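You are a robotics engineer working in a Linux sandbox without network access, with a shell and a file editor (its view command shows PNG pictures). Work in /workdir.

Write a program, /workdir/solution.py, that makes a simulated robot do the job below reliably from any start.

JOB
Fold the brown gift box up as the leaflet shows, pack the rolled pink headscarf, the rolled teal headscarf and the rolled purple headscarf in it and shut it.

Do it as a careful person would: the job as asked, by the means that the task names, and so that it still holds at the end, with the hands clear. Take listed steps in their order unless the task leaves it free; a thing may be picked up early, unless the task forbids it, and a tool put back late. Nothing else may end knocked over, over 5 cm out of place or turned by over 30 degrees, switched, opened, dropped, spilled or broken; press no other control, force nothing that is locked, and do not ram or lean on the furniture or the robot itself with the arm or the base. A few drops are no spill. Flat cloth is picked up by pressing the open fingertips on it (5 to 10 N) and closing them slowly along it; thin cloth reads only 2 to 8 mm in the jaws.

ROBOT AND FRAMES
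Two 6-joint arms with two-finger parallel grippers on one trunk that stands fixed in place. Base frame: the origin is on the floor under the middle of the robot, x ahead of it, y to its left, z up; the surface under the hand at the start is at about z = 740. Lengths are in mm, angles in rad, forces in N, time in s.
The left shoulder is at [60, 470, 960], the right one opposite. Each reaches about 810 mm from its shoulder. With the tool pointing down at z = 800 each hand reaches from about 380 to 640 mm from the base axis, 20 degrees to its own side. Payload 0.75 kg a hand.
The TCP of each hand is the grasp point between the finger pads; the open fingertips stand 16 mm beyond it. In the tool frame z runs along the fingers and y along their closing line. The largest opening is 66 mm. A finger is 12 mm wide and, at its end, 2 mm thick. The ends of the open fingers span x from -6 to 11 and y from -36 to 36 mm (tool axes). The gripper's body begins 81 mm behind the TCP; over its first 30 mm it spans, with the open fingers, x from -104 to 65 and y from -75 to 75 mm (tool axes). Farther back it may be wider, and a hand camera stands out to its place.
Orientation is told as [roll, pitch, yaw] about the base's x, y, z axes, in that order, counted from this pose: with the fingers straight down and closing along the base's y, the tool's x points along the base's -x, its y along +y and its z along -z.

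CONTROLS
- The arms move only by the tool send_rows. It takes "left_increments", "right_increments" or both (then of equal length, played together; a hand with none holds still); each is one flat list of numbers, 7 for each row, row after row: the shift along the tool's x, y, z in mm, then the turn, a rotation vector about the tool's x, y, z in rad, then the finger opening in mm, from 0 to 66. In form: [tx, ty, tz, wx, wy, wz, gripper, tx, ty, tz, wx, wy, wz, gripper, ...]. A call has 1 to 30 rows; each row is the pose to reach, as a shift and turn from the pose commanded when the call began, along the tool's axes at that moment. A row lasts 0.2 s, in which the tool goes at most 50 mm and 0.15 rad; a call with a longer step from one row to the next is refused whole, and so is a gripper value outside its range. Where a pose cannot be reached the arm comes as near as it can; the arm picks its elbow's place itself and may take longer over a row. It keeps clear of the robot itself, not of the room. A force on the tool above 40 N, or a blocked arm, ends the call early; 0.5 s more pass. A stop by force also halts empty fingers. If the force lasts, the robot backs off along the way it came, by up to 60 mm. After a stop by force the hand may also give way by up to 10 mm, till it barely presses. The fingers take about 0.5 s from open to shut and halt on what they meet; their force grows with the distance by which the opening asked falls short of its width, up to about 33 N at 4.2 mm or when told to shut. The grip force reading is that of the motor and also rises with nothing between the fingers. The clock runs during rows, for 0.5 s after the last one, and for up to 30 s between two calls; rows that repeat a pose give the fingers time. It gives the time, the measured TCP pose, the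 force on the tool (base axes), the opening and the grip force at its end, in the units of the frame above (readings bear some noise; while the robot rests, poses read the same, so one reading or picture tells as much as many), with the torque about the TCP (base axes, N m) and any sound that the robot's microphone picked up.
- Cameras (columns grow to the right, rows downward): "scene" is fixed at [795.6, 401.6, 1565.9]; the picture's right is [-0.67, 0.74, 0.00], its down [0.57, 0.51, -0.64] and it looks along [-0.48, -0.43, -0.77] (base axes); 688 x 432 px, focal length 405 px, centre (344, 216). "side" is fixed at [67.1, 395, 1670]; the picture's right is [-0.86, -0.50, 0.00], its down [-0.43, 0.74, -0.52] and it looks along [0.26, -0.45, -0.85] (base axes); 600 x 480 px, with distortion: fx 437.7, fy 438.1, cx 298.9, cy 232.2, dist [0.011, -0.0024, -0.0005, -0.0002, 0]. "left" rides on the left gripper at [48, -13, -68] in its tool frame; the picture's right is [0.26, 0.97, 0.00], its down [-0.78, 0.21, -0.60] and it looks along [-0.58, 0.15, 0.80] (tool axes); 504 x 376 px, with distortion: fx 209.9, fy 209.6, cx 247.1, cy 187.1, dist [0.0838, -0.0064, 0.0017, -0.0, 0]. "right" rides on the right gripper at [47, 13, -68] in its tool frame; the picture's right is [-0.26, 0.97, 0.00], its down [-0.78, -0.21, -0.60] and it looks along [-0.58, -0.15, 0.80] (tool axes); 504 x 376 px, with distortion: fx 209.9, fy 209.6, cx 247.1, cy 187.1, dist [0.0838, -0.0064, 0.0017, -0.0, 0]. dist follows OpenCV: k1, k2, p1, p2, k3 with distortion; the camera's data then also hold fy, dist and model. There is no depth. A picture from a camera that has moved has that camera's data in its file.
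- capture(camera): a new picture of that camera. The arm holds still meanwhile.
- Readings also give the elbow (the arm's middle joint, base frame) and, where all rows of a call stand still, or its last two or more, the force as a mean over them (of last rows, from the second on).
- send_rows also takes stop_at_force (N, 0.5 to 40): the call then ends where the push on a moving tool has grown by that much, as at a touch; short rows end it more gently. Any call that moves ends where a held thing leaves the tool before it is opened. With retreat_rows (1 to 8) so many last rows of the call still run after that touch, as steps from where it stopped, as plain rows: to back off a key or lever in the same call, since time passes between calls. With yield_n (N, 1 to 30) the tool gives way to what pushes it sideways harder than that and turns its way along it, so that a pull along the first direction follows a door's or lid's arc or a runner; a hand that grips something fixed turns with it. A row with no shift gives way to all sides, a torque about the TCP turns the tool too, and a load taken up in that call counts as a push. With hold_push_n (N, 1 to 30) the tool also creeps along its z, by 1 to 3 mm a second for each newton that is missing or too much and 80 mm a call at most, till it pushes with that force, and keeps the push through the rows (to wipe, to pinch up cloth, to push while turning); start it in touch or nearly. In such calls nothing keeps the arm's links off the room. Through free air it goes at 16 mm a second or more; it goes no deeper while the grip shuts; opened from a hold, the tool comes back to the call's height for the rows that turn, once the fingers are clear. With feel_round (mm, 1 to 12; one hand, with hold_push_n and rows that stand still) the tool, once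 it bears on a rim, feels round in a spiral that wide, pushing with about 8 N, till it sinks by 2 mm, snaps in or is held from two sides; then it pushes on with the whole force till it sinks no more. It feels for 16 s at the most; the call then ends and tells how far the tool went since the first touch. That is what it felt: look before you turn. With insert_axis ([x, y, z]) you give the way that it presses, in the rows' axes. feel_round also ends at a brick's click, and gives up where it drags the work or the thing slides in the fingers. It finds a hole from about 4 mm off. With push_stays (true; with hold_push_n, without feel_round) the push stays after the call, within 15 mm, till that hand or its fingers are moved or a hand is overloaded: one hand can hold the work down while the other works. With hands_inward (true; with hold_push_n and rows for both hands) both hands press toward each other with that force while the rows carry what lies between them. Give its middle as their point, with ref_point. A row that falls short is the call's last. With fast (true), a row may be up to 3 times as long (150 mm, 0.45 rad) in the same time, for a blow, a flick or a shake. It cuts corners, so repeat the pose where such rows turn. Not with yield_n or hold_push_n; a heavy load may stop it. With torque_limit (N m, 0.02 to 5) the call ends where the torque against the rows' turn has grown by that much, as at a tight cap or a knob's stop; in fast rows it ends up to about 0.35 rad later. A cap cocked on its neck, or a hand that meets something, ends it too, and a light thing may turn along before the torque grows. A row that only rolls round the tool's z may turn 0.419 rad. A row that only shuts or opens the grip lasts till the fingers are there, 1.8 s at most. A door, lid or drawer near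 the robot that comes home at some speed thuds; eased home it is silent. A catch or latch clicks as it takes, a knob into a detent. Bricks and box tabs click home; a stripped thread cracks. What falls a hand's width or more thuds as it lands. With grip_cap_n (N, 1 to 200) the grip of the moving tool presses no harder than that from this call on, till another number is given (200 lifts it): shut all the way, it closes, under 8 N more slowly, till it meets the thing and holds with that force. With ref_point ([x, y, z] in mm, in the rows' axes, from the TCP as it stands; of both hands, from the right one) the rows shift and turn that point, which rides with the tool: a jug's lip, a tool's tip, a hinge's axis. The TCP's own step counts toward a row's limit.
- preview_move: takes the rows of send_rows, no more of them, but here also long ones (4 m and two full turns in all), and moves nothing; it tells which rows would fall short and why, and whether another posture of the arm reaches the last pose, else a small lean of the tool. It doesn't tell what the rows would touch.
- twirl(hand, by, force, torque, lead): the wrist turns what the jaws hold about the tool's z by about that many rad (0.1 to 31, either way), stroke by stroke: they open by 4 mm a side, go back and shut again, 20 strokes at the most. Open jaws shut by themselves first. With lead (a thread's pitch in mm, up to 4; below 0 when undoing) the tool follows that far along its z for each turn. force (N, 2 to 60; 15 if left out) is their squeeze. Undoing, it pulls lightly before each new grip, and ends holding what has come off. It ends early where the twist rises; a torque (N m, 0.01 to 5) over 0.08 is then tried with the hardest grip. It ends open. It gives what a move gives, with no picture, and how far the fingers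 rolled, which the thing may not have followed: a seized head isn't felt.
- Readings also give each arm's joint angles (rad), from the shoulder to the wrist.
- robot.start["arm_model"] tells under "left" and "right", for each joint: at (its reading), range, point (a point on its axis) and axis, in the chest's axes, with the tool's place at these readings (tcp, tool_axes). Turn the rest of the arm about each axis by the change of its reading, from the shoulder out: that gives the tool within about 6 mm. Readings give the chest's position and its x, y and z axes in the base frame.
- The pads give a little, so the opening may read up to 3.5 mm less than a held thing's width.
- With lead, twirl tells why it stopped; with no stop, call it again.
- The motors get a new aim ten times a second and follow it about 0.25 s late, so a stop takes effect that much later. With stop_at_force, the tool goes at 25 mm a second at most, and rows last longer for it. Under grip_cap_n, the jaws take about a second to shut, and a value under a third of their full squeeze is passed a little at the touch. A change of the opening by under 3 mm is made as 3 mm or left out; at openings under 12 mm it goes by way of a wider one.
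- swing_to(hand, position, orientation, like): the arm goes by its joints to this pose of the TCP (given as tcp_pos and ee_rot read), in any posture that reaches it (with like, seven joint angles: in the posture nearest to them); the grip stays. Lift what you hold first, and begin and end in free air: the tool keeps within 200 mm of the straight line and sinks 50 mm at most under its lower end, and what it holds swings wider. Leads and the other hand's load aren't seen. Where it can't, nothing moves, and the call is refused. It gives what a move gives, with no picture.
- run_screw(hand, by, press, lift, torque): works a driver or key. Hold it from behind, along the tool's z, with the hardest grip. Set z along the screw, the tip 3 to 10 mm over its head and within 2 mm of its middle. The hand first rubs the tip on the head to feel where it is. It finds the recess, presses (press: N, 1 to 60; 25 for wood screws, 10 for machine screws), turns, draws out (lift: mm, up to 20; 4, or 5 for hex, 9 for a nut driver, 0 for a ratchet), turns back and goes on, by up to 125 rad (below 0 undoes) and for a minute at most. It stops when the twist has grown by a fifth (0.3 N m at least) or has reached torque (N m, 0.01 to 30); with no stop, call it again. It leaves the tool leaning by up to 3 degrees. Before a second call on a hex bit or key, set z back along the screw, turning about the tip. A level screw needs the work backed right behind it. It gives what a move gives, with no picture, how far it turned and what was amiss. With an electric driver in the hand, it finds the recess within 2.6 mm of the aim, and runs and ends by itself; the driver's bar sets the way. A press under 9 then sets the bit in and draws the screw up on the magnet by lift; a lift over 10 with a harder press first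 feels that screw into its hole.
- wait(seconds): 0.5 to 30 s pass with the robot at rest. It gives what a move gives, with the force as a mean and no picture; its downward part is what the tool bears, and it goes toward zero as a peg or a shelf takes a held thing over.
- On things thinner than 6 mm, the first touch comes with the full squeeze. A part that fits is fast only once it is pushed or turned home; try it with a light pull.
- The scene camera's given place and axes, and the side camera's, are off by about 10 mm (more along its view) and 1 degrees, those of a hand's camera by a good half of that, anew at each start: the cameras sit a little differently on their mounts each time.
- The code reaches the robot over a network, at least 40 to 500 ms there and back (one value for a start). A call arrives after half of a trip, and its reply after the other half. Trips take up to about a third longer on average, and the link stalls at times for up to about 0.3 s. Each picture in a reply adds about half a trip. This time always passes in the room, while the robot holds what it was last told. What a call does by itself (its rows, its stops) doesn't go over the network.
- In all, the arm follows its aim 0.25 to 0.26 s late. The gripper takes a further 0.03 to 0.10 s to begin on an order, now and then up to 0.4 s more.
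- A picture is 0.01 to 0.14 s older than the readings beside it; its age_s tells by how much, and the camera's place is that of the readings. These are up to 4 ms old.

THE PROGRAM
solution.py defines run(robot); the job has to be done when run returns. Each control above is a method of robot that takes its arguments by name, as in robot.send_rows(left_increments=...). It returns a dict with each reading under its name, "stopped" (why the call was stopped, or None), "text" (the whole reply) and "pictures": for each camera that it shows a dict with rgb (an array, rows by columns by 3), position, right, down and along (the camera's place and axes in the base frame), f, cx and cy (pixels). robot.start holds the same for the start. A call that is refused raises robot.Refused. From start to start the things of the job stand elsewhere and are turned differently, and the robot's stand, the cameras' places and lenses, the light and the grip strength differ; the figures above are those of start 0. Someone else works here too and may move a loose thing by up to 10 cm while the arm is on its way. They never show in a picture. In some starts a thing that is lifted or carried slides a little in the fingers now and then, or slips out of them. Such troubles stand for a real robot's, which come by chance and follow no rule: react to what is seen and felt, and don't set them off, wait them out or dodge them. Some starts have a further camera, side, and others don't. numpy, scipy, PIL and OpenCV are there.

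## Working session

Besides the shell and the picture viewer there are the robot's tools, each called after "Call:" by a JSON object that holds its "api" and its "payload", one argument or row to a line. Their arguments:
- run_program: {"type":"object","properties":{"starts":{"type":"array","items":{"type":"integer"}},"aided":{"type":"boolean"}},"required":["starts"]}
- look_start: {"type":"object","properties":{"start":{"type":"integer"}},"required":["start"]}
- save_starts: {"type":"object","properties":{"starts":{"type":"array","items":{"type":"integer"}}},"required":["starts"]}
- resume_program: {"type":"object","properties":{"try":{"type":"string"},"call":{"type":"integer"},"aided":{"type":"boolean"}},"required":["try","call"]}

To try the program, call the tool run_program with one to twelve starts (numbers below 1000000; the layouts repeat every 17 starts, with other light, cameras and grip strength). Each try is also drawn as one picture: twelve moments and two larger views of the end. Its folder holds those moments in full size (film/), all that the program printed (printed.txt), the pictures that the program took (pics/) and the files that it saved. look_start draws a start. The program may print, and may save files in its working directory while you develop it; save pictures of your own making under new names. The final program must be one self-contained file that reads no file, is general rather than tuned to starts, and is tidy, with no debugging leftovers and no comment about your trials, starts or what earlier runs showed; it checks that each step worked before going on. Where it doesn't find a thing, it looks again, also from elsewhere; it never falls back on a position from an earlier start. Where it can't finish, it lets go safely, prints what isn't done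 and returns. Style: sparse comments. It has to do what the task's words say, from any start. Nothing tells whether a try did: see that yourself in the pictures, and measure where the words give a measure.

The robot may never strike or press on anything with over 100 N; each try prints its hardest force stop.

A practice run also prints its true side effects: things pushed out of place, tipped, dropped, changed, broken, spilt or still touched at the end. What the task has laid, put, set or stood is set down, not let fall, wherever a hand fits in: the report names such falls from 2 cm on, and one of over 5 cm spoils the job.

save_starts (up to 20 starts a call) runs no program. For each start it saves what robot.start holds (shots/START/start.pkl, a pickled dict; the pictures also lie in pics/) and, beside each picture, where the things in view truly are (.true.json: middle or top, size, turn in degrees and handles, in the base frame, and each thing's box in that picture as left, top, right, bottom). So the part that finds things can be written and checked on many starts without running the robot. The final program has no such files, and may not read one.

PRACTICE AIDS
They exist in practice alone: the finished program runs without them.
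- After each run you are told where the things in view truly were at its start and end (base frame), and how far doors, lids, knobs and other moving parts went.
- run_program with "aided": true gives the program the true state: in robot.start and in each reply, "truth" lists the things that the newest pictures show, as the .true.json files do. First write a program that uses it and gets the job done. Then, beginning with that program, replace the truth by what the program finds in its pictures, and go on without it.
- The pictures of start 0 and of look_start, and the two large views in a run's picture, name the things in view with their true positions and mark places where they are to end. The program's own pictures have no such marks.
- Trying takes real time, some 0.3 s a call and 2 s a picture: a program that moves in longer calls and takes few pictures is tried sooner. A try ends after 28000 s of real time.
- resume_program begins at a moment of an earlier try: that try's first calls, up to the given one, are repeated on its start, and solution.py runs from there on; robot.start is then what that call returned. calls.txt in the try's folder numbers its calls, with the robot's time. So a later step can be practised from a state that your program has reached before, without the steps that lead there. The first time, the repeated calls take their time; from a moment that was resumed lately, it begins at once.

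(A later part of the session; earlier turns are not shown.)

```bash
cd /workdir; ls; cmp solution.py backup/final_067.py && echo same; diff -rq src backup/src_067 && echo src same; wc -l solution.py src/*
```

```text
__pycache__
backup
build.sh
dev
go.sh
pics
runs
shots
solution.py
src
start0
tab.py
same
src same
  2360 solution.py
   164 src/10_kin.py
   118 src/20_rig.py
   132 src/30_view.py
   158 src/40_box.py
   133 src/45_room.py
   148 src/47_find.py
   169 src/48_fit.py
   315 src/50_moves.py
   180 src/55_look.py
   348 src/60_fold.py
   190 src/70_lid.py
   190 src/80_pack.py
   157 src/90_job.py
  4762 total
```

```bash
cd /workdir; cat src/70_lid.py; cat src/90_job.py
```

```text
# ---------------------------------------------------------------- the lid

POISED = 154


def on_card(box, name, x, y, R, finger=0, width=0.0):
    """The pose in which a fingertip touches a panel's outer face."""
    F, t = box.frames()[name]
    return backed(touch_pose(F @ vec(x, y, 0) + t, R, finger, width), box, name, width)[0]


class Closer(Folder):
    def swung(self, angle):
        """The box with its lid turned by so much from flat: the back wall goes first."""
        back = min(max(0.6 * angle, angle - 9), 90)
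        return self.box.copy(back=back, lid=angle - back)

    def lid_poses(self, lean, flip, angles):
        """One finger pushes the lid over; at the last the other one backs the back wall."""
        crease, poses = Crease(self.box, "back"), []
        widths = np.interp(angles, (100, 120, 147, POISED, 168, 183), (6, 66, 66, 52.5, 58.5, 64))
        for angle, width in zip(angles, widths):
            R = crease.axes(np.interp(angle, (30, 100, 140, POISED), (55, 48, 35, 33)), lean, flip)
            reach = np.interp(angle, (50, 95, 125, 140), (124, 110, 62, 48))
            poses.append(on_card(self.swung(angle), "lid", 0, 119.5 + reach, R, -flip, width))
        return poses, widths

    def lid_moves(self, angles):
        return [Move(self.left, *self.lid_poses(*how, angles), abs(how[0]) / 4, how) for how in product((0, 10, -10, -20), (1, -1))]

    def wing_poses(self, R, angles):
        poses = []
        for angle in angles:
            F, t = self.swung(angle).frames()["wing-"]
            turned = turn(self.box.way(rad(angle) * 0.45, 0, 0)) @ R
            poses.append((F @ vec(-92 - 25, 210, CARD) + t - turned @ vec(TIP_X, 0, TIP_Z), turned))
        return poses

    def hoist(self, R):
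        """Takes the lid up by its near wing, so far that fingers fit under it afterwards."""
        hand, poses = self.left, self.wing_poses(R, np.arange(0, 65, 4))
        self.go(hand, raised(poses[0], 40), 30)
        self.slide(hand, poses[0], step=8)
        self.settle(hand, within=1.5)
        self.follow(hand, poses[:1] * 4, 1)
        self.debug("gripped", hand)
        self.drive(hand, poses, chunk=5, limit=14)
        self.debug("hoisted", hand, None, ("scene",))
        self.unload(hand)
        self.follow(hand, poses[:6:-1])
        self.follow(hand, poses[7:8] * 3, 30)
        self.lift(hand, 50)

    def push_lid(self, how, top):
        hand, rest = self.left, self.rest("back")
        poses, widths = self.lid_poses(*how, np.linspace(rest - 3, top, int((top - rest) / 5) + 2))
        start = poses[0][0] + self.box.way(0, 46, 0), poses[0][1]
        self.go(hand, start, widths[0])
        self.slide(hand, poses[0], step=8)
        self.drive(hand, poses, widths, chunk=4, limit=18)
        return poses

    def plan_back(self):
        swept = np.vstack([self.standing(box=self.swung(a)) for a in (0, 50, 80, 100)])
        holds = self.holds([((30 - y) / 15, (x, y)) for x in (0, 30) for y in (-10, 10, 30)], swept, [self.right])
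        grips = []
        for lean, flip in product((10, 20, 28), (1, -1)):
            R = self.box.R @ aim((0, -np.sin(rad(lean)), -np.cos(rad(lean))), (0, flip, 0))
            grips.append(Move(self.left, self.wing_poses(R, (0, 30, 64)), 30, abs(lean - 20) / 5, R))
        score, grip, hold = self.pair(self.rate(grips, self.standing(family("back"))), holds)
        other, work, _ = self.pair(self.rate(self.lid_moves((20, 50, 100)), self.standing(family("back"))), [hold])
        return min(score, other), grip, work, hold

    def raise_back(self):
        score, grip, work, hold = self.plan_back()
        self.hold(hold, 16)
        self.debug(f"back {score:.0f} {grip.how[:, 2]} {work.how} {hold.how[0]} {hold.how[1][:, 2]}", hold.hand)
        if self.rest("back") < 12:
            self.hoist(grip.how)
            self.expect(hold.hand, back=21, lid=3)
            self.locate("lid")
            if self.rest("back") < 12:
                raise Failed("the lid stayed flat")
        poses = self.push_lid(work.how, 101)
        self.debug("up", self.left, None, ("scene",))
        self.unload(self.left)
        self.follow(self.left, poses[::-1][:12])
        self.slide(self.left, (self.left.pose()[0] + self.box.way(0, 35, 0), self.left.pose()[1]), step=10)
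        self.expect(hold.hand, back=36, lid=2)
        self.lift(hold.hand, 25)

    def backing_poses(self, lean, flip):
        """For a lid that is bent already: one finger stands the back wall up, and the other takes the lid along."""
        crease = Crease(self.box, "back")
        ways = [(u, 55, 66) for u in np.linspace(110, 2, 14)] + list(np.linspace((2, 55, 66), (2, 33, 52.5), 7)[1:])
        return [touch_pose(crease.at(u, 43, 0), crease.axes(roll, lean, flip), flip, w) for u, roll, w in ways], [w for *_, w in ways]

    def tuck_poses(self, box, lean, flip):
        """The shut fingers' back meets the flap's edge and goes with it to just behind the wall top."""
        R, tips = Crease(box, "front").axes(22, lean, flip), []
        for angle in range(min(int(box.angles["flap"]), 60), 120, 7):
            F, t = box.copy(flap=angle).frames()["flap"]
            _, y, z = (F @ vec(0, 292.5, 0) + t - box.at(0, 0, 0)) @ box.R
            tips.append((0, y + 3, max(z - 17, 57)))
        tips = [tips[0] + vec(0, -22, 3)] + [tip for tip in tips if tip[1] < -58] + [(0, -56, 57)]
        return [touch_pose(box.at(*tip), R, -flip, 4.2) for tip in tips]

    def plan_close(self):
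        swept = np.vstack([self.standing(family("front"), self.swung(a)) for a in (100, 125, 140)])
        around = self.standing(family("back") + family("front"))
        works = self.rate(self.lid_moves((45, 90, 130, 180, POISED)), around)
        holds = self.holds([(0, (0, -68.5))], swept, [self.right], width=0, height=52, leans=(48,))
        score, work, hold = self.pair(works, holds)
        tucks = [Move(self.right, self.tuck_poses(self.swung(POISED), *how), 0, abs(how[0]) / 4, how)
                 for how in product((0, 10, -10), (1, -1))]
        other, _, tuck = self.pair([work], self.rate(tucks, around))
        return min(score, other), work, hold, tuck

    def nudge(self, hand, way, step=8):
        p, R = hand.pose()
        self.slide(hand, (p + self.box.way(*way), R), step=step)

    def bring_over(self, how):
        """Takes the lid over until its wings are in the box and hook the back wall up."""
        if self.box.angles["lid"] < 25:
            self.push_lid(how, 100)
            poses, widths = self.lid_poses(*how, [*range(105, 145, 5), 144, 148, 151, POISED])
        else:
            poses, widths = self.backing_poses(*how)
            self.go(self.left, poses[0], widths[0])
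        if not self.drive(self.left, poses, widths, chunk=4, limit=20):
            raise Failed("the lid doesn't come over")

    def bear_down(self, poses, widths):
        """The left hand adds force only downward, so as not to shove the box along."""
        hand, push = self.left, 0.0
        for i in range(len(poses) + 5):
            i = min(i, len(poses) - 1)
            self.follow(hand, [poses[i]] * 2, widths[i], push=-UP * push)
            lag = hand.pose()[0][2] - poses[i][0][2]
            if i == len(poses) - 1 and (lag < 1 or hand.force[2] > 22):
                break
            push = np.clip(push + 0.5 * lag, 0, 26)

    def tuck(self, how, lowering):
        """The right hand bends the flap in, and the left one bears the lid down until the flap is behind the wall."""
        left, right = self.hands
        left.holding, left.anchor = np.zeros(3), left.tip()
        self.locate("lid")
        if not 144 < self.rest("back") < 161:
            raise Failed("the lid isn't where it should be")
        poses = self.tuck_poses(self.box, *how)
        self.go(right, poses[0], 0)
        self.settle(right, within=2)
        if not self.drive(right, poses[1:], chunk=3, limit=14):
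            raise Failed("the flap doesn't bend")
        self.debug("bent", right)
        self.expect(left)
        self.bear_down(*lowering)
        self.debug(f"lowered L{left.force} m{self.miss(left):.1f}", right)
        self.unload(right)
        self.nudge(right, (0, -10, 1), 2)
        self.play({left: [(left.goal, left.grip)]}, {left: -UP * 3})
        self.nudge(right, (0, -50, 30), 10)
        self.box = self.swung(168).copy(flap=92)
        self.locate("lid")
        if self.box.angles["flap"] < 74 or self.rest("back") < 160:
            raise Failed("the flap stayed outside")

    def close(self):
        left, right = self.hands
        score, work, hold, tuck = self.plan_close()
        self.hold(hold, 20)
        self.debug(f"close {score:.0f} {work.how} {hold.how[1][:, 0]} {tuck.how}", right)
        self.bring_over(work.how)
        self.debug("over", left)
        self.expect(right)
        lowering, pressing = (self.lid_poses(*work.how, angles) for angles in ((157, 161, 165, 168), (172, 176, 180)))
        self.box = self.swung(POISED)
        self.lift(right, 4)
        self.nudge(right, (0, -50, 10), 10)
        self.tuck(tuck.how, lowering)
        self.bear_down(*pressing)
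        self.debug(f"pressed m{self.miss(left):.1f}", left, None, ("scene", "right"))
        self.lift(left, 30)
        self.nudge(left, (0, 60, 30))
        # Until the lid is seen to stay shut, the hands keep clear of where it would spring to.
        self.seen, self.box = self.box.copy(back=89, lid=91, flap=88).angles, self.box.copy(back=50, lid=52, flap=50)


# ---------------------------------------------------------------- the job

@dataclass
class Step:
    title: str
    panel: str
    plan: Callable
    act: Callable
    done: Callable
    zone: tuple
    enough: float
    wish: tuple = (396, -25)

    def area(self, box):
        """Points on the piece of table that the hands work over."""
        x0, x1, y0, y1 = self.zone
        return box.at(np.array(list(product(np.linspace(x0, x1, 9), np.linspace(y0, y1, 9), (0,)))))


class Job(Packer):
    def steps(self):
        def crease(title, name, top, least, *where, plan=self.plan_sweep, act=self.sweep):
            return Step(title, name, lambda: plan(name, top), lambda: act(name, top), lambda: self.rest(name) > least, *where)

        def ear(title, name, zone):
            return crease(title, name, 158, 68, zone, 3, plan=self.plan_ear, act=self.ear)

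        def scarf(name):
            return Step(f"packing the {name} headscarf", "base", None, lambda: self.pack(name), lambda: self.packed(name), None, 0)

        angle = lambda name: self.box.angles[name]
        return [
            crease("raising the far side", "side+", 151, 76, (-40, 185, -70, 70), 6, (370, -25)),
            crease("raising the near side", "side-", 151, 76, (-185, 40, -70, 70), 6),
            ear("folding in the far front ear", "front ear+", (-40, 125, -150, 20)),
            ear("folding in the far back ear", "back ear+", (-40, 125, -20, 150)),
            ear("folding in the near front ear", "front ear-", (-165, 40, -150, 20)),
            ear("folding in the near back ear", "back ear-", (-165, 40, -20, 150)),
            crease("creasing the wall top", "top", 108, 45, (-70, 70, -240, 0), -4),
            Step("rolling the front wall in", "front", self.plan_roll, self.roll,
                 lambda: self.locked, (-70, 70, -290, 50), 2),
            crease("folding in the far wing", "wing+", 176, 80, (-40, 172, 160, 240), 6, (385, -60)),
            crease("folding in the near wing", "wing-", 176, 80, (-175, 40, 160, 240), 6, (396, -60)),
            crease("creasing the flap", "flap", 98, 36, (-70, 70, 150, 350), 6, (390, -60)),
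            Step("raising the back wall", "lid", self.plan_back, self.raise_back, lambda: self.rest("back") > 28,
                 (-150, 130, -180, 310), 7, (380, -60)),
            *map(scarf, HUES),
            Step("shutting the lid", "lid", None, self.close, lambda: angle("back") > 80 and self.rest("back") > 174, None, 0),
        ]

    def borne(self, step, box):
        """Whether the table lies under the base, and under the fingers that are to take a panel up."""
        points = box.points(["base", step.panel])
        return self.on_table(points[points[:, 2] < TABLE + 9] - (10, 0, 0))

    def rim_free(self, name, box):
        if "side" not in name and "wing" not in name:
            return True
        crease = Crease(box, name)
        rim = np.array([crease.at(crease.width, 0, 0.6 * side * min(crease.half, 50)) for side in (-1, 1)])
        return any(p[0] > 234 and self.leaflet_gap(p[None] + 30 * crease.out) > 0 for p in rim)

    def merit(self, step, box):
        """How well a step can be done with the box in some place, if the scarves are out of the way."""
        known, self.box, self.scarves = (self.box, self.scarves), box, {}
        try:
            return step.plan()[0] - 10 * (not self.borne(step, box))
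        except Failed:
            return -20
        finally:
            self.box, self.scarves = known

    def best_place(self, step):
        places = []
        for x, y, yaw in product(range(272, 441, 6), range(-145, 176, 20), range(-24, 25, 4)):
            cost = np.linalg.norm((x - step.wish[0], 0.35 * (y - step.wish[1]), 2.5 * yaw))
            places.append((cost + 0.1 * np.hypot(x - self.box.x, y - self.box.y), x, y, rad(yaw)))
        tried = []
        for cost, *place in sorted(places):
            box = Box(*place, self.box.angles)
            if (self.rim_free(step.panel, box) and self.leaflet_gap(box.points()) > 6 and self.borne(step, box)
                    and all(np.linalg.norm((place - vec(b.x, b.y, b.yaw)) * (1, 0.35, 140)) > 7 + len(tried) / 2 for _, b in tried)):
                tried.append((self.merit(step, box) - cost / 60, box))
                if tried[-1][0] > step.enough + 1 or len(tried) > 24:
                    break
        return max(tried, key=lambda t: t[0], default=(-20, None))

    def clear(self, points):
        """Moves the scarves that lie near the points out of all the steps' way."""
        near = cKDTree(points[:, :2])
        for name, scarf in self.scarves.items():
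            if scarf and near.query(scarf.points()[:, :2])[0].min() < 22:
                later = [s.area(Box(*s.wish, 0)) for s in self.steps() if s.zone and not s.done()]
                self.set_aside(name, np.vstack([points] + later))

    def place(self, step):
        """Drags the box to where both hands have room for a step."""
        for name in HUES:
            if not self.scarves[name]:
                self.attempt("looking round", partial(self.seek, name))
        for attempt in range(3):
            merit = self.merit(step, self.box)
            if merit >= step.enough - attempt:
                break
            better, target = self.best_place(step)
            if better < merit + 0.5 + attempt:
                break
            track = self.track(target)
            self.clear(np.vstack([b.points() for b in track[::3] + track[-1:]]))
            self.drag(track, self.standing())
            self.locate("base")
        self.clear(step.area(self.box))

    def attempt(self, title, act):
        try:
            act()
            return True
        except (Failed, self.robot.Refused, ValueError, cv2.error) as trouble:
            print(f"{title}: {trouble}")
            self.withdraw()
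            return False

    def insist(self, title, act):
        if not any(self.attempt(title, act) for _ in range(3)):
            raise Failed(f"{title} failed")

    def work(self, step):
        def act():
            if step.plan:
                self.place(step)
            step.act()

        for attempt in range(8):
            self.setbacks = attempt
            self.attempt(step.title, act)
            self.insist("looking at the box", lambda: self.locate(step.panel))
            if step.done():
                return
        raise Failed(f"{step.title} failed")


def run(robot):
    job = Job(robot)
    steps = job.steps()
    try:
        job.insist("looking at the table", job.survey)
        while steps:
            job.work(steps[0])
            del steps[0]
        print("The box is folded, packed and shut.")
    except Failed as trouble:
        print(f"Stopped, as {trouble}. Not done: {', '.join(step.title for step in steps)}.")
    job.withdraw()
    for hand in job.hands:
        job.attempt("taking the hands away", lambda: job.park(hand))
```

```bash
cd /workdir; ls runs | tail -40; cat src/80_pack.py
```

```text
055_start28
055_start29
055_start31
056_start29
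057_start29
058_start37
058_start38
058_start41
058_start42
059_start38
060_start44
060_start47
060_start49
060_start50
060_start51
060_start52
061_start56
061_start57
061_start60
061_start62
061_start63
061_start65
062_start56
062_start65
063_start56
064_start65
065_start65
066_start65
067_start66
067_start68
067_start73
067_start74
067_start77
067_start80
068_start67
068_start69
068_start70
068_start76
068_start79
068_start82


# ---------------------------------------------------------------- the scarves

SLOTS = -51.0, 51.0, 0.0


def grasp_pose(scarf, lean, roll, flip, floor=0.0):
    """Jaws across a roll; the wrist lies along it by lean and across it by roll."""
    across, along, _ = rot_z(scarf.yaw).T
    lean, roll = rad(lean), rad(roll)
    back = np.cos(lean) * (np.cos(roll) * UP + np.sin(roll) * across) + np.sin(lean) * along
    R = aim(-back, cross((np.cos(roll) * across - np.sin(roll) * UP) * flip, -back))
    tips = 3.5 + 5 * abs(np.sin(lean)) + 31 * abs(np.sin(roll))
    return scarf.middle + UP * floor + R @ (-TIP_X, 0, (Scarf.HEIGHT / 2 - tips) / back[2] - TIP_Z), R


def hover(pose):
    """Over a grasp, where the hand camera has the whole roll in view."""
    return pose[0] + 105 * UP + 20 * pose[1][:, 0] - 35 * pose[1][:, 2] * (1, 1, 0), pose[1]


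class Packer(Closer):
    def in_box(self, scarf):
        """A roll's points in the box's own frame."""
        return (scarf.points() - self.box.at(0, 0, 0)) @ self.box.R

    def floor(self, scarf):
        return CARD * (np.linalg.norm(self.box.points() - scarf.middle, axis=1).min() < 16)

    def packed(self, name):
        if not self.scarves.get(name):
            return False
        x, y, _ = self.in_box(self.scarves[name]).T
        return np.abs(x).max() < 85 and -56 < y.min() and y.max() < 70

    def seek(self, name):
        """Looks for a roll over both halves of the table, in the box and with the fixed cameras; then closer, where its colour shows."""
        self.scarves[name] = None
        for look in [partial(self.overview, h) for h in self.hands] + [self.top_views, self.fixed_views]:
            views = look()
            scarf = find_scarf(views, name)
            if not scarf and (point := glimpse(views, name)) is not None:
                scarf = self.close_look(point, name)
            if scarf:
                self.scarves[name] = scarf
                return
            self.park(*self.hands)
        raise Failed(f"the {name} headscarf is not in sight")

    def close_look(self, point, name):
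        hand = self.left if point[1] > 0 else self.right
        for way in rad(np.array([0, -90, 90, 180])) * hand.side:
            choices = [look_pose(hand, point, slanted(way, rad(tilt)), -rot_z(way)[:, 0], distance)
                       for distance in (310, 250) for tilt in (10, 0, 22, -12)]
            if scarf := find_scarf([v for v in [self.look(hand, choices)] if v], name):
                return scarf

    def top_views(self):
        point = self.box.at(0, 5, 15)
        for hand in (self.right, self.left):
            way = self.box.yaw - hand.side * np.pi / 2
            choices = [look_pose(hand, point, slanted(way, rad(tilt)), -rot_z(way)[:, 0], distance)
                       for tilt in (8, 16, 26) for distance in (260, 300)]
            if view := self.look(hand, choices):
                return [view]
        return []

    def plan_carry(self, name, targets):
        """The best grasp that takes a roll to one of the targets (cost, roll as it is to lie)."""
        scarf, options = self.scarves[name], []
        others = [s.points() for n, s in self.scarves.items() if s and n != name]
        avoid = np.vstack([p[p[:, 2] > TABLE + 9] for p in [self.box.points()] + others])
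        floor = self.floor(scarf)
        for hand, *how in product(self.hands, (0, 12, -12, 24, -24, 36, -36), (0, 7, -7, 14, -14), (1, -1)):
            take = grasp_pose(scarf, *how, floor)
            options.append(Move(hand, [hover(take), take], 56, abs(how[0]) / 8 + abs(how[1]) / 2.5, how))
        best = -99, None, None
        for take in self.rate(options, avoid)[:40]:
            if worth(take.room) - take.cost < best[0]:
                break
            puts = []
            for (cost, target), half in product(targets, (0, np.pi)):
                put = grasp_pose(Scarf(target.x, target.y, target.yaw + half), *take.how, self.floor(target) + 1)
                puts.append(Move(take.hand, [raised(put, 80), put], 44, cost, target))
            for put in self.rate(puts, avoid, card=lambda gap: 12 + gap)[:1]:
                if (score := worth(min(take.room, put.room)) - take.cost - put.cost) > best[0]:
                    best = score, take, put
        if not best[1]:
            raise Failed(f"no grasp for the {name} headscarf")
        return best

    def carry(self, name, targets):
        for _ in range(5):
            if not self.scarves.get(name):
                self.seek(name)
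            known, (_, take, put) = self.scarves[name], self.plan_carry(name, targets)
            hand = take.hand
            self.make_room(take)
            self.go(hand, take.poses[0], 66)
            self.play({hand: [(hand.goal, 66)] * 2})
            seen = self.scarves[name] = find_scarf([self.picture(hand)], name)
            if seen and np.linalg.norm(seen.middle - known.middle) < 12 and abs(wrap(seen.yaw - known.yaw, np.pi)) < 0.2:
                break
        else:
            raise Failed(f"the {name} headscarf keeps moving")
        seen.yaw = known.yaw + wrap(seen.yaw - known.yaw, np.pi)
        pose = grasp_pose(seen, *take.how, self.floor(seen))
        self.slide(hand, raised(pose, 32), 58 if self.floor(seen) else 64, step=15)
        self.settle(hand, within=2)
        self.still_there(hand, name)
        self.slide(hand, pose, step=6)
        self.follow(hand, [pose] * 6, 0, grip_cap_n=14)
        self.debug(f"grasp {name} {hand.name} {take.how}", hand)
        self.scarves[name], hand.laden = None, True
        try:
            self.slide(hand, raised(pose, 8), step=4)
            self.still_held(hand)
            self.slide(hand, raised(pose, 40), step=10)
            self.make_room(put)
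            self.lay(hand, put.poses[1])
        except Failed:
            self.still_held(hand)
            self.slide(hand, raised(hand.pose(), 30), step=10)
            self.lay(hand, raised(pose, 1))
            raise
        self.scarves[name] = put.how
        self.scarves[name] = find_scarf([v for v in [self.look(hand, [hover(put.poses[1])], 8)] if v], name)

    def lay(self, hand, pose):
        self.still_held(hand)
        self.go(hand, raised(pose, 80))
        self.still_held(hand)
        self.debug("carried", hand)
        self.settle(hand, within=3, tries=2)
        self.slide(hand, raised(pose, 30), step=12)
        self.settle(hand, within=2)
        self.still_held(hand)
        self.slide(hand, pose, step=5)
        self.debug("put", hand)
        self.follow(hand, [pose] * 3, 46.5, grip_cap_n=200)
        hand.laden = False
        self.slide(hand, raised(pose, 80), step=10)

    def still_there(self, hand, name):
        view, points = self.picture(hand), self.scarves[name].at(Scarf.SKIN[np.abs(Scarf.SKIN[:, 1]) > 20] * (0.6, 0.8, 0) + 20 * UP)
        points = points[view.clear(view.project(points))]
        if len(points) > 5 and view.seen(view.colour(HUES[name]), points).mean() < 0.15:
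            self.scarves[name] = None
            raise Failed(f"the {name} headscarf has moved")
        self.debug(f"there {len(points)} {view.seen(view.colour(HUES[name]), points).mean():.2f}")

    def still_held(self, hand):
        if hand.width < 25 or not hand.laden:
            hand.laden = False
            self.play({hand: [(hand.goal, max(hand.width, 44))] * 2}, grip_cap_n=200)
            raise Failed("the headscarf is not in the fingers")

    def set_aside(self, name, taken):
        """Lays a roll on the nearest bare piece of table that is well clear of the given points."""
        scarf, spots = self.scarves[name], []
        taken = np.vstack([taken, self.box.points()] + [s.points() for n, s in self.scarves.items() if s and n != name])
        near = cKDTree(taken[:, :2])
        for x, y, yaw in product(range(300, 541, 30), range(-520, 521, 20), (0, np.pi / 2)):
            spot = Scarf(x, y, yaw)
            points = spot.points()
            if (near.query(points[:, :2])[0].min() > 45 and self.leaflet_gap(points) > 70
                    and self.on_table(spot.at(Scarf.SKIN * (2, 1.4, 0)))):
                spots.append((np.linalg.norm(spot.middle - scarf.middle) / 40 + abs(x - 390) / 60, spot))
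        self.carry(name, sorted(spots, key=lambda s: s[0])[:12])

    def pack(self, name):
        others = [self.in_box(s)[:, 0].mean() for n, s in self.scarves.items() if n != name and self.packed(n)]
        free = [x for x in SLOTS if all(abs(x - other) > 27 for other in others)] or [0.0]
        targets = [(6 * (x == 0), Scarf(*self.box.at(x, 4, 0)[:2], self.box.yaw)) for x in free]
        if not self.scarves.get(name):
            self.seek(name)
        try:
            self.plan_carry(name, targets)
        except Failed:
            self.set_aside(name, self.scarves[name].points())
        self.carry(name, targets)
        self.look_inside()

    def look_inside(self):
        views = self.top_views()
        for name, known in self.scarves.items():
            seen = find_scarf(views, name)
            if seen or known and np.linalg.norm(self.in_box(known).mean(0)) < 90:
                self.scarves[name] = seen
```

```bash
cd /workdir; cat src/50_moves.py
```

```text
# ---------------------------------------------------------------- moving about

BRACE = vec(0.55, 0.55, 0)


def worth(room):
    return min(room, 9 + 0.25 * room)


def card_room(gap):
    return min(12 + gap, 3 + 2 * gap)


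class Move:
    def __init__(self, hand, poses, width, cost, how=None):
        self.hand, self.poses, self.width, self.cost, self.how = hand, poses, width, cost, how
        self.path, self.shapes, self.room, self.aim = [], [], 0.0, None

    def lean_on(self, force, index):
        """The posture that the arm is told while it pushes; the robot keeps that clear of the other arm's, too."""
        q = self.path[index]
        self.aim = Shape(self.hand, q + self.hand.give(q, force), self.shapes[index].width)
        return self


class Mover(Rig):
    """Moves the hands round what is on the table."""

    def __init__(self, robot):
        super().__init__(robot)
        self.box, self.leaflet, self.scarves, self.setbacks = None, None, {}, 0

    def things(self):
        clouds = [s.points() for s in self.scarves.values() if s] + ([self.box.points()] if self.box else [])
        return np.vstack(clouds + [np.zeros((1, 3))])

    def shape(self, hand):
        return Shape(hand, hand.goal, hand.grip)

    def joints(self, hand, poses, slack=10):
        path = []
        for pose in poses:
            q = hand.solve(*pose, slack)
            if q is None or path and np.abs(q - path[-1]).max() > 1.2:
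                return None
            path.append(q)
        return path

    def follow(self, hand, poses, grip=None, push=None, slack=10, **options):
        """While this hand pushes, a hand that holds the box down leans the other way."""
        path, other = self.joints(hand, poses, slack), self.other(hand)
        if path is None:
            raise Failed(f"the {hand.name} hand can't reach")
        paths = {hand: list(zip(path, np.broadcast_to(hand.grip if grip is None else grip, len(path))))}
        pushes = {} if push is None else {hand: np.array(push)}
        if pushes and other.holding is not None:
            paths[other], pushes[other] = [(other.goal, other.grip)], other.holding - pushes[hand] * BRACE
        self.play(paths, pushes, **options)

    def slide(self, hand, pose, grip=None, step=25, **options):
        self.follow(hand, between(hand.pose(hand.goal), pose, step), grip, **options)

    def route(self, hand, q, width):
        """The clearest of some ways to a posture: straight there, or up, across and down."""
        things, other = self.things(), self.shape(self.other(hand))
        ends = hand.pose(hand.goal), hand.pose(q)

        def gap(q):
            s = Shape(hand, q, width)
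            return min(room_gap(s, self.leaflet), s.gap(things), s.gap_to_arm(other), s.fingers[:, 2].min() - TABLE)

        def way_up(pose, q, height, back):
            top = pose[0] - back * pose[1][:, 2] * (1, 1, 0) + UP * max(height - pose[0][2], 0), pose[1]
            path = [q]
            for step in between(pose, top, 25):
                if (nxt := hand.solve(*step)) is None or np.abs(nxt - path[-1]).max() > 0.5:
                    break
                path.append(nxt)
            return path

        best = None
        first, last = gap(hand.goal), gap(q)
        for height, back, home in [(0, 0, False)] + [(TABLE + h, b, home) for home in (False, True)
                                                     for h in (70, 120, 190, 270) for b in (0, h)]:
            up, down = way_up(ends[0], hand.goal, height, back), way_up(ends[1], q, height, back)
            stops = [up[-1]] + [self.home(hand)] * home + [down[-1]]
            path = up[1:] + [x for a, b in zip(stops, stops[1:]) for x in joint_line(a, b)] + down[-2::-1]
            places = np.array([hand.pose(x)[0] for x in path])
            need = np.minimum(20, np.minimum(first + 0.1 * np.linalg.norm(places - ends[0][0], axis=1),
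                                             last + 0.1 * np.linalg.norm(places - ends[1][0], axis=1)) - 2)
            gaps = np.array([gap(x) for x in path])
            if best is None or (gaps - need).min() > best[0]:
                best = (gaps - need).min(), path, places, gaps
            if best[0] >= 0:
                break
        # The arm cuts corners by about half a step, so steps are short where room is scarce.
        spare, path, places, gaps = best
        steps = np.linalg.norm(np.diff(np.vstack([ends[0][0], places]), axis=0), axis=1)
        parts = np.ceil(steps / np.maximum(10, 1.2 * np.minimum(gaps, np.r_[first, gaps[:-1]])) + 1e-6).astype(int)
        return spare, [x for a, b, n in zip([hand.goal] + path, path, parts) for x in np.linspace(a, b, n + 1)[1:]]

    def go(self, hand, pose, grip=None):
        q, grip = hand.solve(*pose, 10), hand.grip if grip is None else grip
        if q is None:
            raise Failed(f"the {hand.name} hand can't reach")
        spare, path = self.route(hand, q, max(grip, hand.grip))
        other = self.other(hand)
        if spare < 0 and other.holding is None and np.abs(other.goal - self.home(other)).max() > 0.1:
            self.play({other: [(x, other.grip) for x in self.route(other, self.home(other), other.grip)[1]]})
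            spare, path = self.route(hand, q, max(grip, hand.grip))
        if spare < -15:
            raise Failed(f"no free way for the {hand.name} hand")
        start = hand.pose(hand.goal)[0]
        early = [np.linalg.norm(hand.pose(x)[0] - start) < 50 and i < len(path) - 4 for i, x in enumerate(path)]
        self.play({hand: [(x, min(grip, hand.grip) if near else grip) for x, near in zip(path, early)]})

    @staticmethod
    def home_pose(hand):
        return vec(290, 370 * hand.side, 990), aim(-UP, (-1, 0, 0))

    def home(self, hand):
        return hand.solve(*self.home_pose(hand))

    def park(self, *hands):
        for hand in hands:
            self.go(hand, self.home_pose(hand))

    def rate(self, options, avoid, card=card_room, until=99, shy=0):
        """The moves that the arms can make, best first, and somewhat shuffled after setbacks.

        The points to avoid count for the first `until` poses of each. A pressing hand is aimed beyond
        its place, so it keeps `shy` millimetres more from the robot's stand.
        """
        rated, chance = [], np.random.default_rng(self.setbacks)
        for move in options:
            move.cost += chance.uniform(-2, 3) * (self.setbacks > 1)
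            path = move.path = self.joints(move.hand, move.poses, 0)
            if path is None:
                continue
            move.room = min([ease(q) + 8 for q in path] + [22])
            for q, width in zip(path, np.broadcast_to(move.width, len(path))):
                move.shapes.append(shape := Shape(move.hand, q, width))
                gap = shape.gap(avoid) if len(move.shapes) <= until else 48
                move.room = min(move.room, room_gap(shape, self.leaflet, shy), card(gap))
                if move.room <= -3:
                    break
            else:
                rated.append(move)
        return sorted(rated, key=lambda m: m.cost - worth(m.room))

    @staticmethod
    def pair(works, holds):
        """The best move of one hand together with a hold by the other."""
        best = -99, None, None
        hope = lambda pair: worth(min(m.room for m in pair)) - sum(m.cost for m in pair)
        pairs = sorted((p for p in product(works, holds) if p[0].hand is not p[1].hand), key=hope, reverse=True)
        for work, hold in pairs[:6000]:
            room, cost = min(work.room, hold.room), work.cost + hold.cost
            if worth(room) - cost <= best[0]:
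                break
            if work.aim and hold.aim:
                room = min(room, work.aim.gap_to_arm(hold.aim))
            for shape in work.shapes[::-1]:
                if room > -3 and worth(room) - cost > best[0]:
                    room = min(room, shape.gap_to_arm(hold.shapes[-1]) - 3)
            if room > -3 and worth(room) - cost > best[0]:
                best = worth(room) - cost, work, hold
        if not best[1]:
            raise Failed("no room for both hands")
        return best

    def holds(self, spots, avoid, hands=None, later=(), width=36, height=CARD, leans=(20, 33, 43)):
        """Ways to press both tips on flat card, now and as the box lies later."""
        options, box = [], self.box
        for hand, (cost, spot), lean, way, flip in product(hands or self.hands, spots, leans, (-60, -30, 0, 30), (1, -1)):
            back = rot_z(hand.side * rad(90 - way))[:, 0]
            R = aim(-UP * np.cos(rad(lean)) - back * np.sin(rad(lean)), back * flip)
            poses = [touch_pose(b.at(*spot, height), rot_z(b.yaw - box.yaw) @ R) for b in (box, *later)]
            options.append(Move(hand, [raised(poses[0], 25)] + poses, width, cost + lean / 12 + abs(way) / 40, (spot, R)))
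        return self.rate(options, avoid, until=2, shy=11)

    def make_room(self, move):
        other = self.other(move.hand)
        if other.holding is None and min(s.gap_to_arm(self.shape(other)) for s in move.shapes) < 30:
            self.park(other)

    def hold(self, move, force):
        hand = move.hand
        self.make_room(move)
        self.go(hand, move.poses[0], move.width)
        self.confirm(hand)
        self.slide(hand, raised(move.poses[1], 1), step=8)
        hand.holding = self.press(hand, -UP * force)
        hand.anchor = hand.tip()
        return hand.holding

    def leaflet_gap(self, points):
        return self.leaflet.gap(points).min() if self.leaflet else 99.0

    def track(self, target):
        """Places of the box on its way to a target, kept back from the leaflet."""
        start, end = (vec(b.x, b.y, b.yaw) for b in (self.box, target))
        count = int(np.abs((end - start) * (1, 1, 250)).max() / 6) + 3
        places = start + np.clip(np.arange(-15, count + 16) / count, 0, 1)[:, None] * (end - start)
        need = min(6, *(self.leaflet_gap(b.points()) for b in (self.box, target))) - 0.5
        for place in places:
            while self.leaflet_gap(Box(*place, target.angles).points()) < need:
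                place[0] -= 3
        order = np.arange(len(places))
        places[:, 0] = (places[:, 0] + 9 * np.abs(order - order[:, None])).min(1)
        keep = np.r_[True, np.abs(np.diff(places, axis=0)).max(1) > 1e-6]
        return [Box(*place, target.angles) for place in places[keep]]

    def drag(self, track, avoid):
        """Slides the box over the table under both hands."""
        box, later = self.box, track[len(track) // 3::len(track) // 3 + 1] + track[-1:]
        flat = lambda *names: all(abs(box.angles[n]) < 4 for n in names)
        fore = [25, -10, -40] + [-98] * flat("front") + [-150] * flat("front", "top")
        hind = [165, 200, 232] + [272] * flat("flap")
        right, left = (self.holds([(abs(x) / 20 + abs(y - ys[-1]) / 12, (x, y)) for x in (-35, 0, 35) for y in ys], avoid, [hand], later,
                                  leans=(8, 22, 38)) for hand, ys in ((self.right, fore), (self.left, hind)))
        _, *moves = self.pair(right, left)
        paths = {}
        for m in moves:
            spot, R = m.how
            path = self.joints(m.hand, [touch_pose(b.at(*spot, CARD), rot_z(b.yaw - box.yaw) @ R) for b in track])
            if path is None:
                raise Failed("the box can't be dragged there")
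            paths[m.hand] = [(q, m.width) for q in path]
        down = {m.hand: self.hold(m, 16) for m in moves}
        for hand in paths:
            hand.holding = None
        pull, done, count = dict.fromkeys(paths, 7.0), 0, 0
        while done < len(track) + 24:
            count = min(count + 1, 6)
            parts = {h: path[done:done + count] or path[-1:] for h, path in paths.items()}
            ahead = {h: (h.pose(part[-1][0])[0] - h.pose()[0]) * (1, 1, 0) for h, part in parts.items()}
            ways = {h: a / max(np.linalg.norm(a), 5) for h, a in ahead.items()}
            # A hand that slides away from its shoulder digs in.
            relief = {h: 6 * max(ways[h] @ unit((h.tip() - h.shoulder) * (1, 1, 0)), 0) for h in paths}
            self.play({h: part + part[-1:] * (len(part) < 3) for h, part in parts.items()},
                      {h: down[h] + relief[h] * UP + pull[h] * ways[h] for h in paths})
            lags = {h: h.pose(h.goal)[0] - h.pose()[0] for h in paths}
            for h, lag in lags.items():
                pull[h] += np.clip(0.2 * lag @ ways[h], -2, 2)
                down[h] = down[h] + 0.4 * (h.force[2] - 16) * UP
            done += count
            if done >= len(track) and max(np.linalg.norm(lag[:2]) for lag in lags.values()) < 4:
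                break
        self.debug(f"dragged to {vec(track[-1].x, track[-1].y, track[-1].yaw * 57.3)} lag {np.array(list(lags.values()))[:, :2].ravel()}")
        self.box = track[-1]
        for m in moves:
            self.unload(m.hand)
        for m in moves:
            self.lift(m.hand)

    def drive(self, hand, poses, grip=None, chunk=1, limit=30):
        """Follows poses on the box against a spring: what the arm trails by is added to its aim as it goes."""
        other, grips = self.other(hand), np.broadcast_to(hand.grip if grip is None else grip, len(poses))
        for end in [*range(chunk, len(poses), chunk), len(poses)]:
            part = slice((end - 1) // chunk * chunk, end)
            for _ in range(3 if chunk == 1 or end == len(poses) else 1):
                path = self.joints(hand, [(p + other.drift(), R) for p, R in poses[part]])
                if path is None:
                    return False
                paths, push = {hand: list(zip(path, grips[part]))}, {}
                if other.holding is not None:
                    paths[other], push[other] = [(other.goal, other.grip)], other.holding + hand.force * BRACE
                self.play(paths, push)
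                if np.linalg.norm(hand.force) > limit:
                    return False
                miss, part = self.miss(hand), slice(end - 1, end)
                hand.load = hand.load + 0.7 * (hand.goal - hand.q) * np.clip(miss - 1.5, 0, 12) / (miss + 1e-6)
                if miss < 4:
                    break
        return True

    def unload(self, hand):
        hand.goal, hand.load, hand.holding = hand.q.copy(), np.zeros(6), None

    def press(self, hand, force):
        """Leans the tips on what they touch; returns the push that the joints are told."""
        push = force * 0.8
        for _ in range(3):
            self.play({hand: [(hand.goal, hand.grip)] * 2}, {hand: push})
            lack = force + hand.force
            if np.linalg.norm(lack) < 0.2 * np.linalg.norm(force) + 1:
                break
            push = push + 0.7 * lack
        return push

    def lift(self, hand, by=25, grip=None):
        self.unload(hand)
        self.play({hand: [(hand.goal, hand.grip)]}, {hand: np.zeros(3)})
        p, R = hand.pose()
        self.follow(hand, between((p, R), (p + by * UP, R), 10), grip, slack=40)

    def withdraw(self):
        """Lets go of everything and takes both hands up, whatever they touch."""
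        self.realign()
        for hand in self.hands:
            hand.holding = None
        for hand in sorted(self.hands, key=lambda h: -h.pose()[0][2]):
            for way in (UP - hand.pose()[1][:, 2], UP, -hand.pose()[1][:, 2]):
                try:
                    if hand.pose()[0][2] < TABLE + 110:
                        grip = min(hand.width + 12 * (hand.squeeze > 4 and hand.width > 1.5), 66)
                        self.play({hand: [(hand.q, grip)] * 3}, {hand: np.zeros(3)}, grip_cap_n=200)
                        hand.laden = False
                        self.slide(hand, (hand.pose()[0] + 65 * unit(way), hand.pose()[1]), step=10, slack=25)
                    break
                except Failed:
                    continue
```

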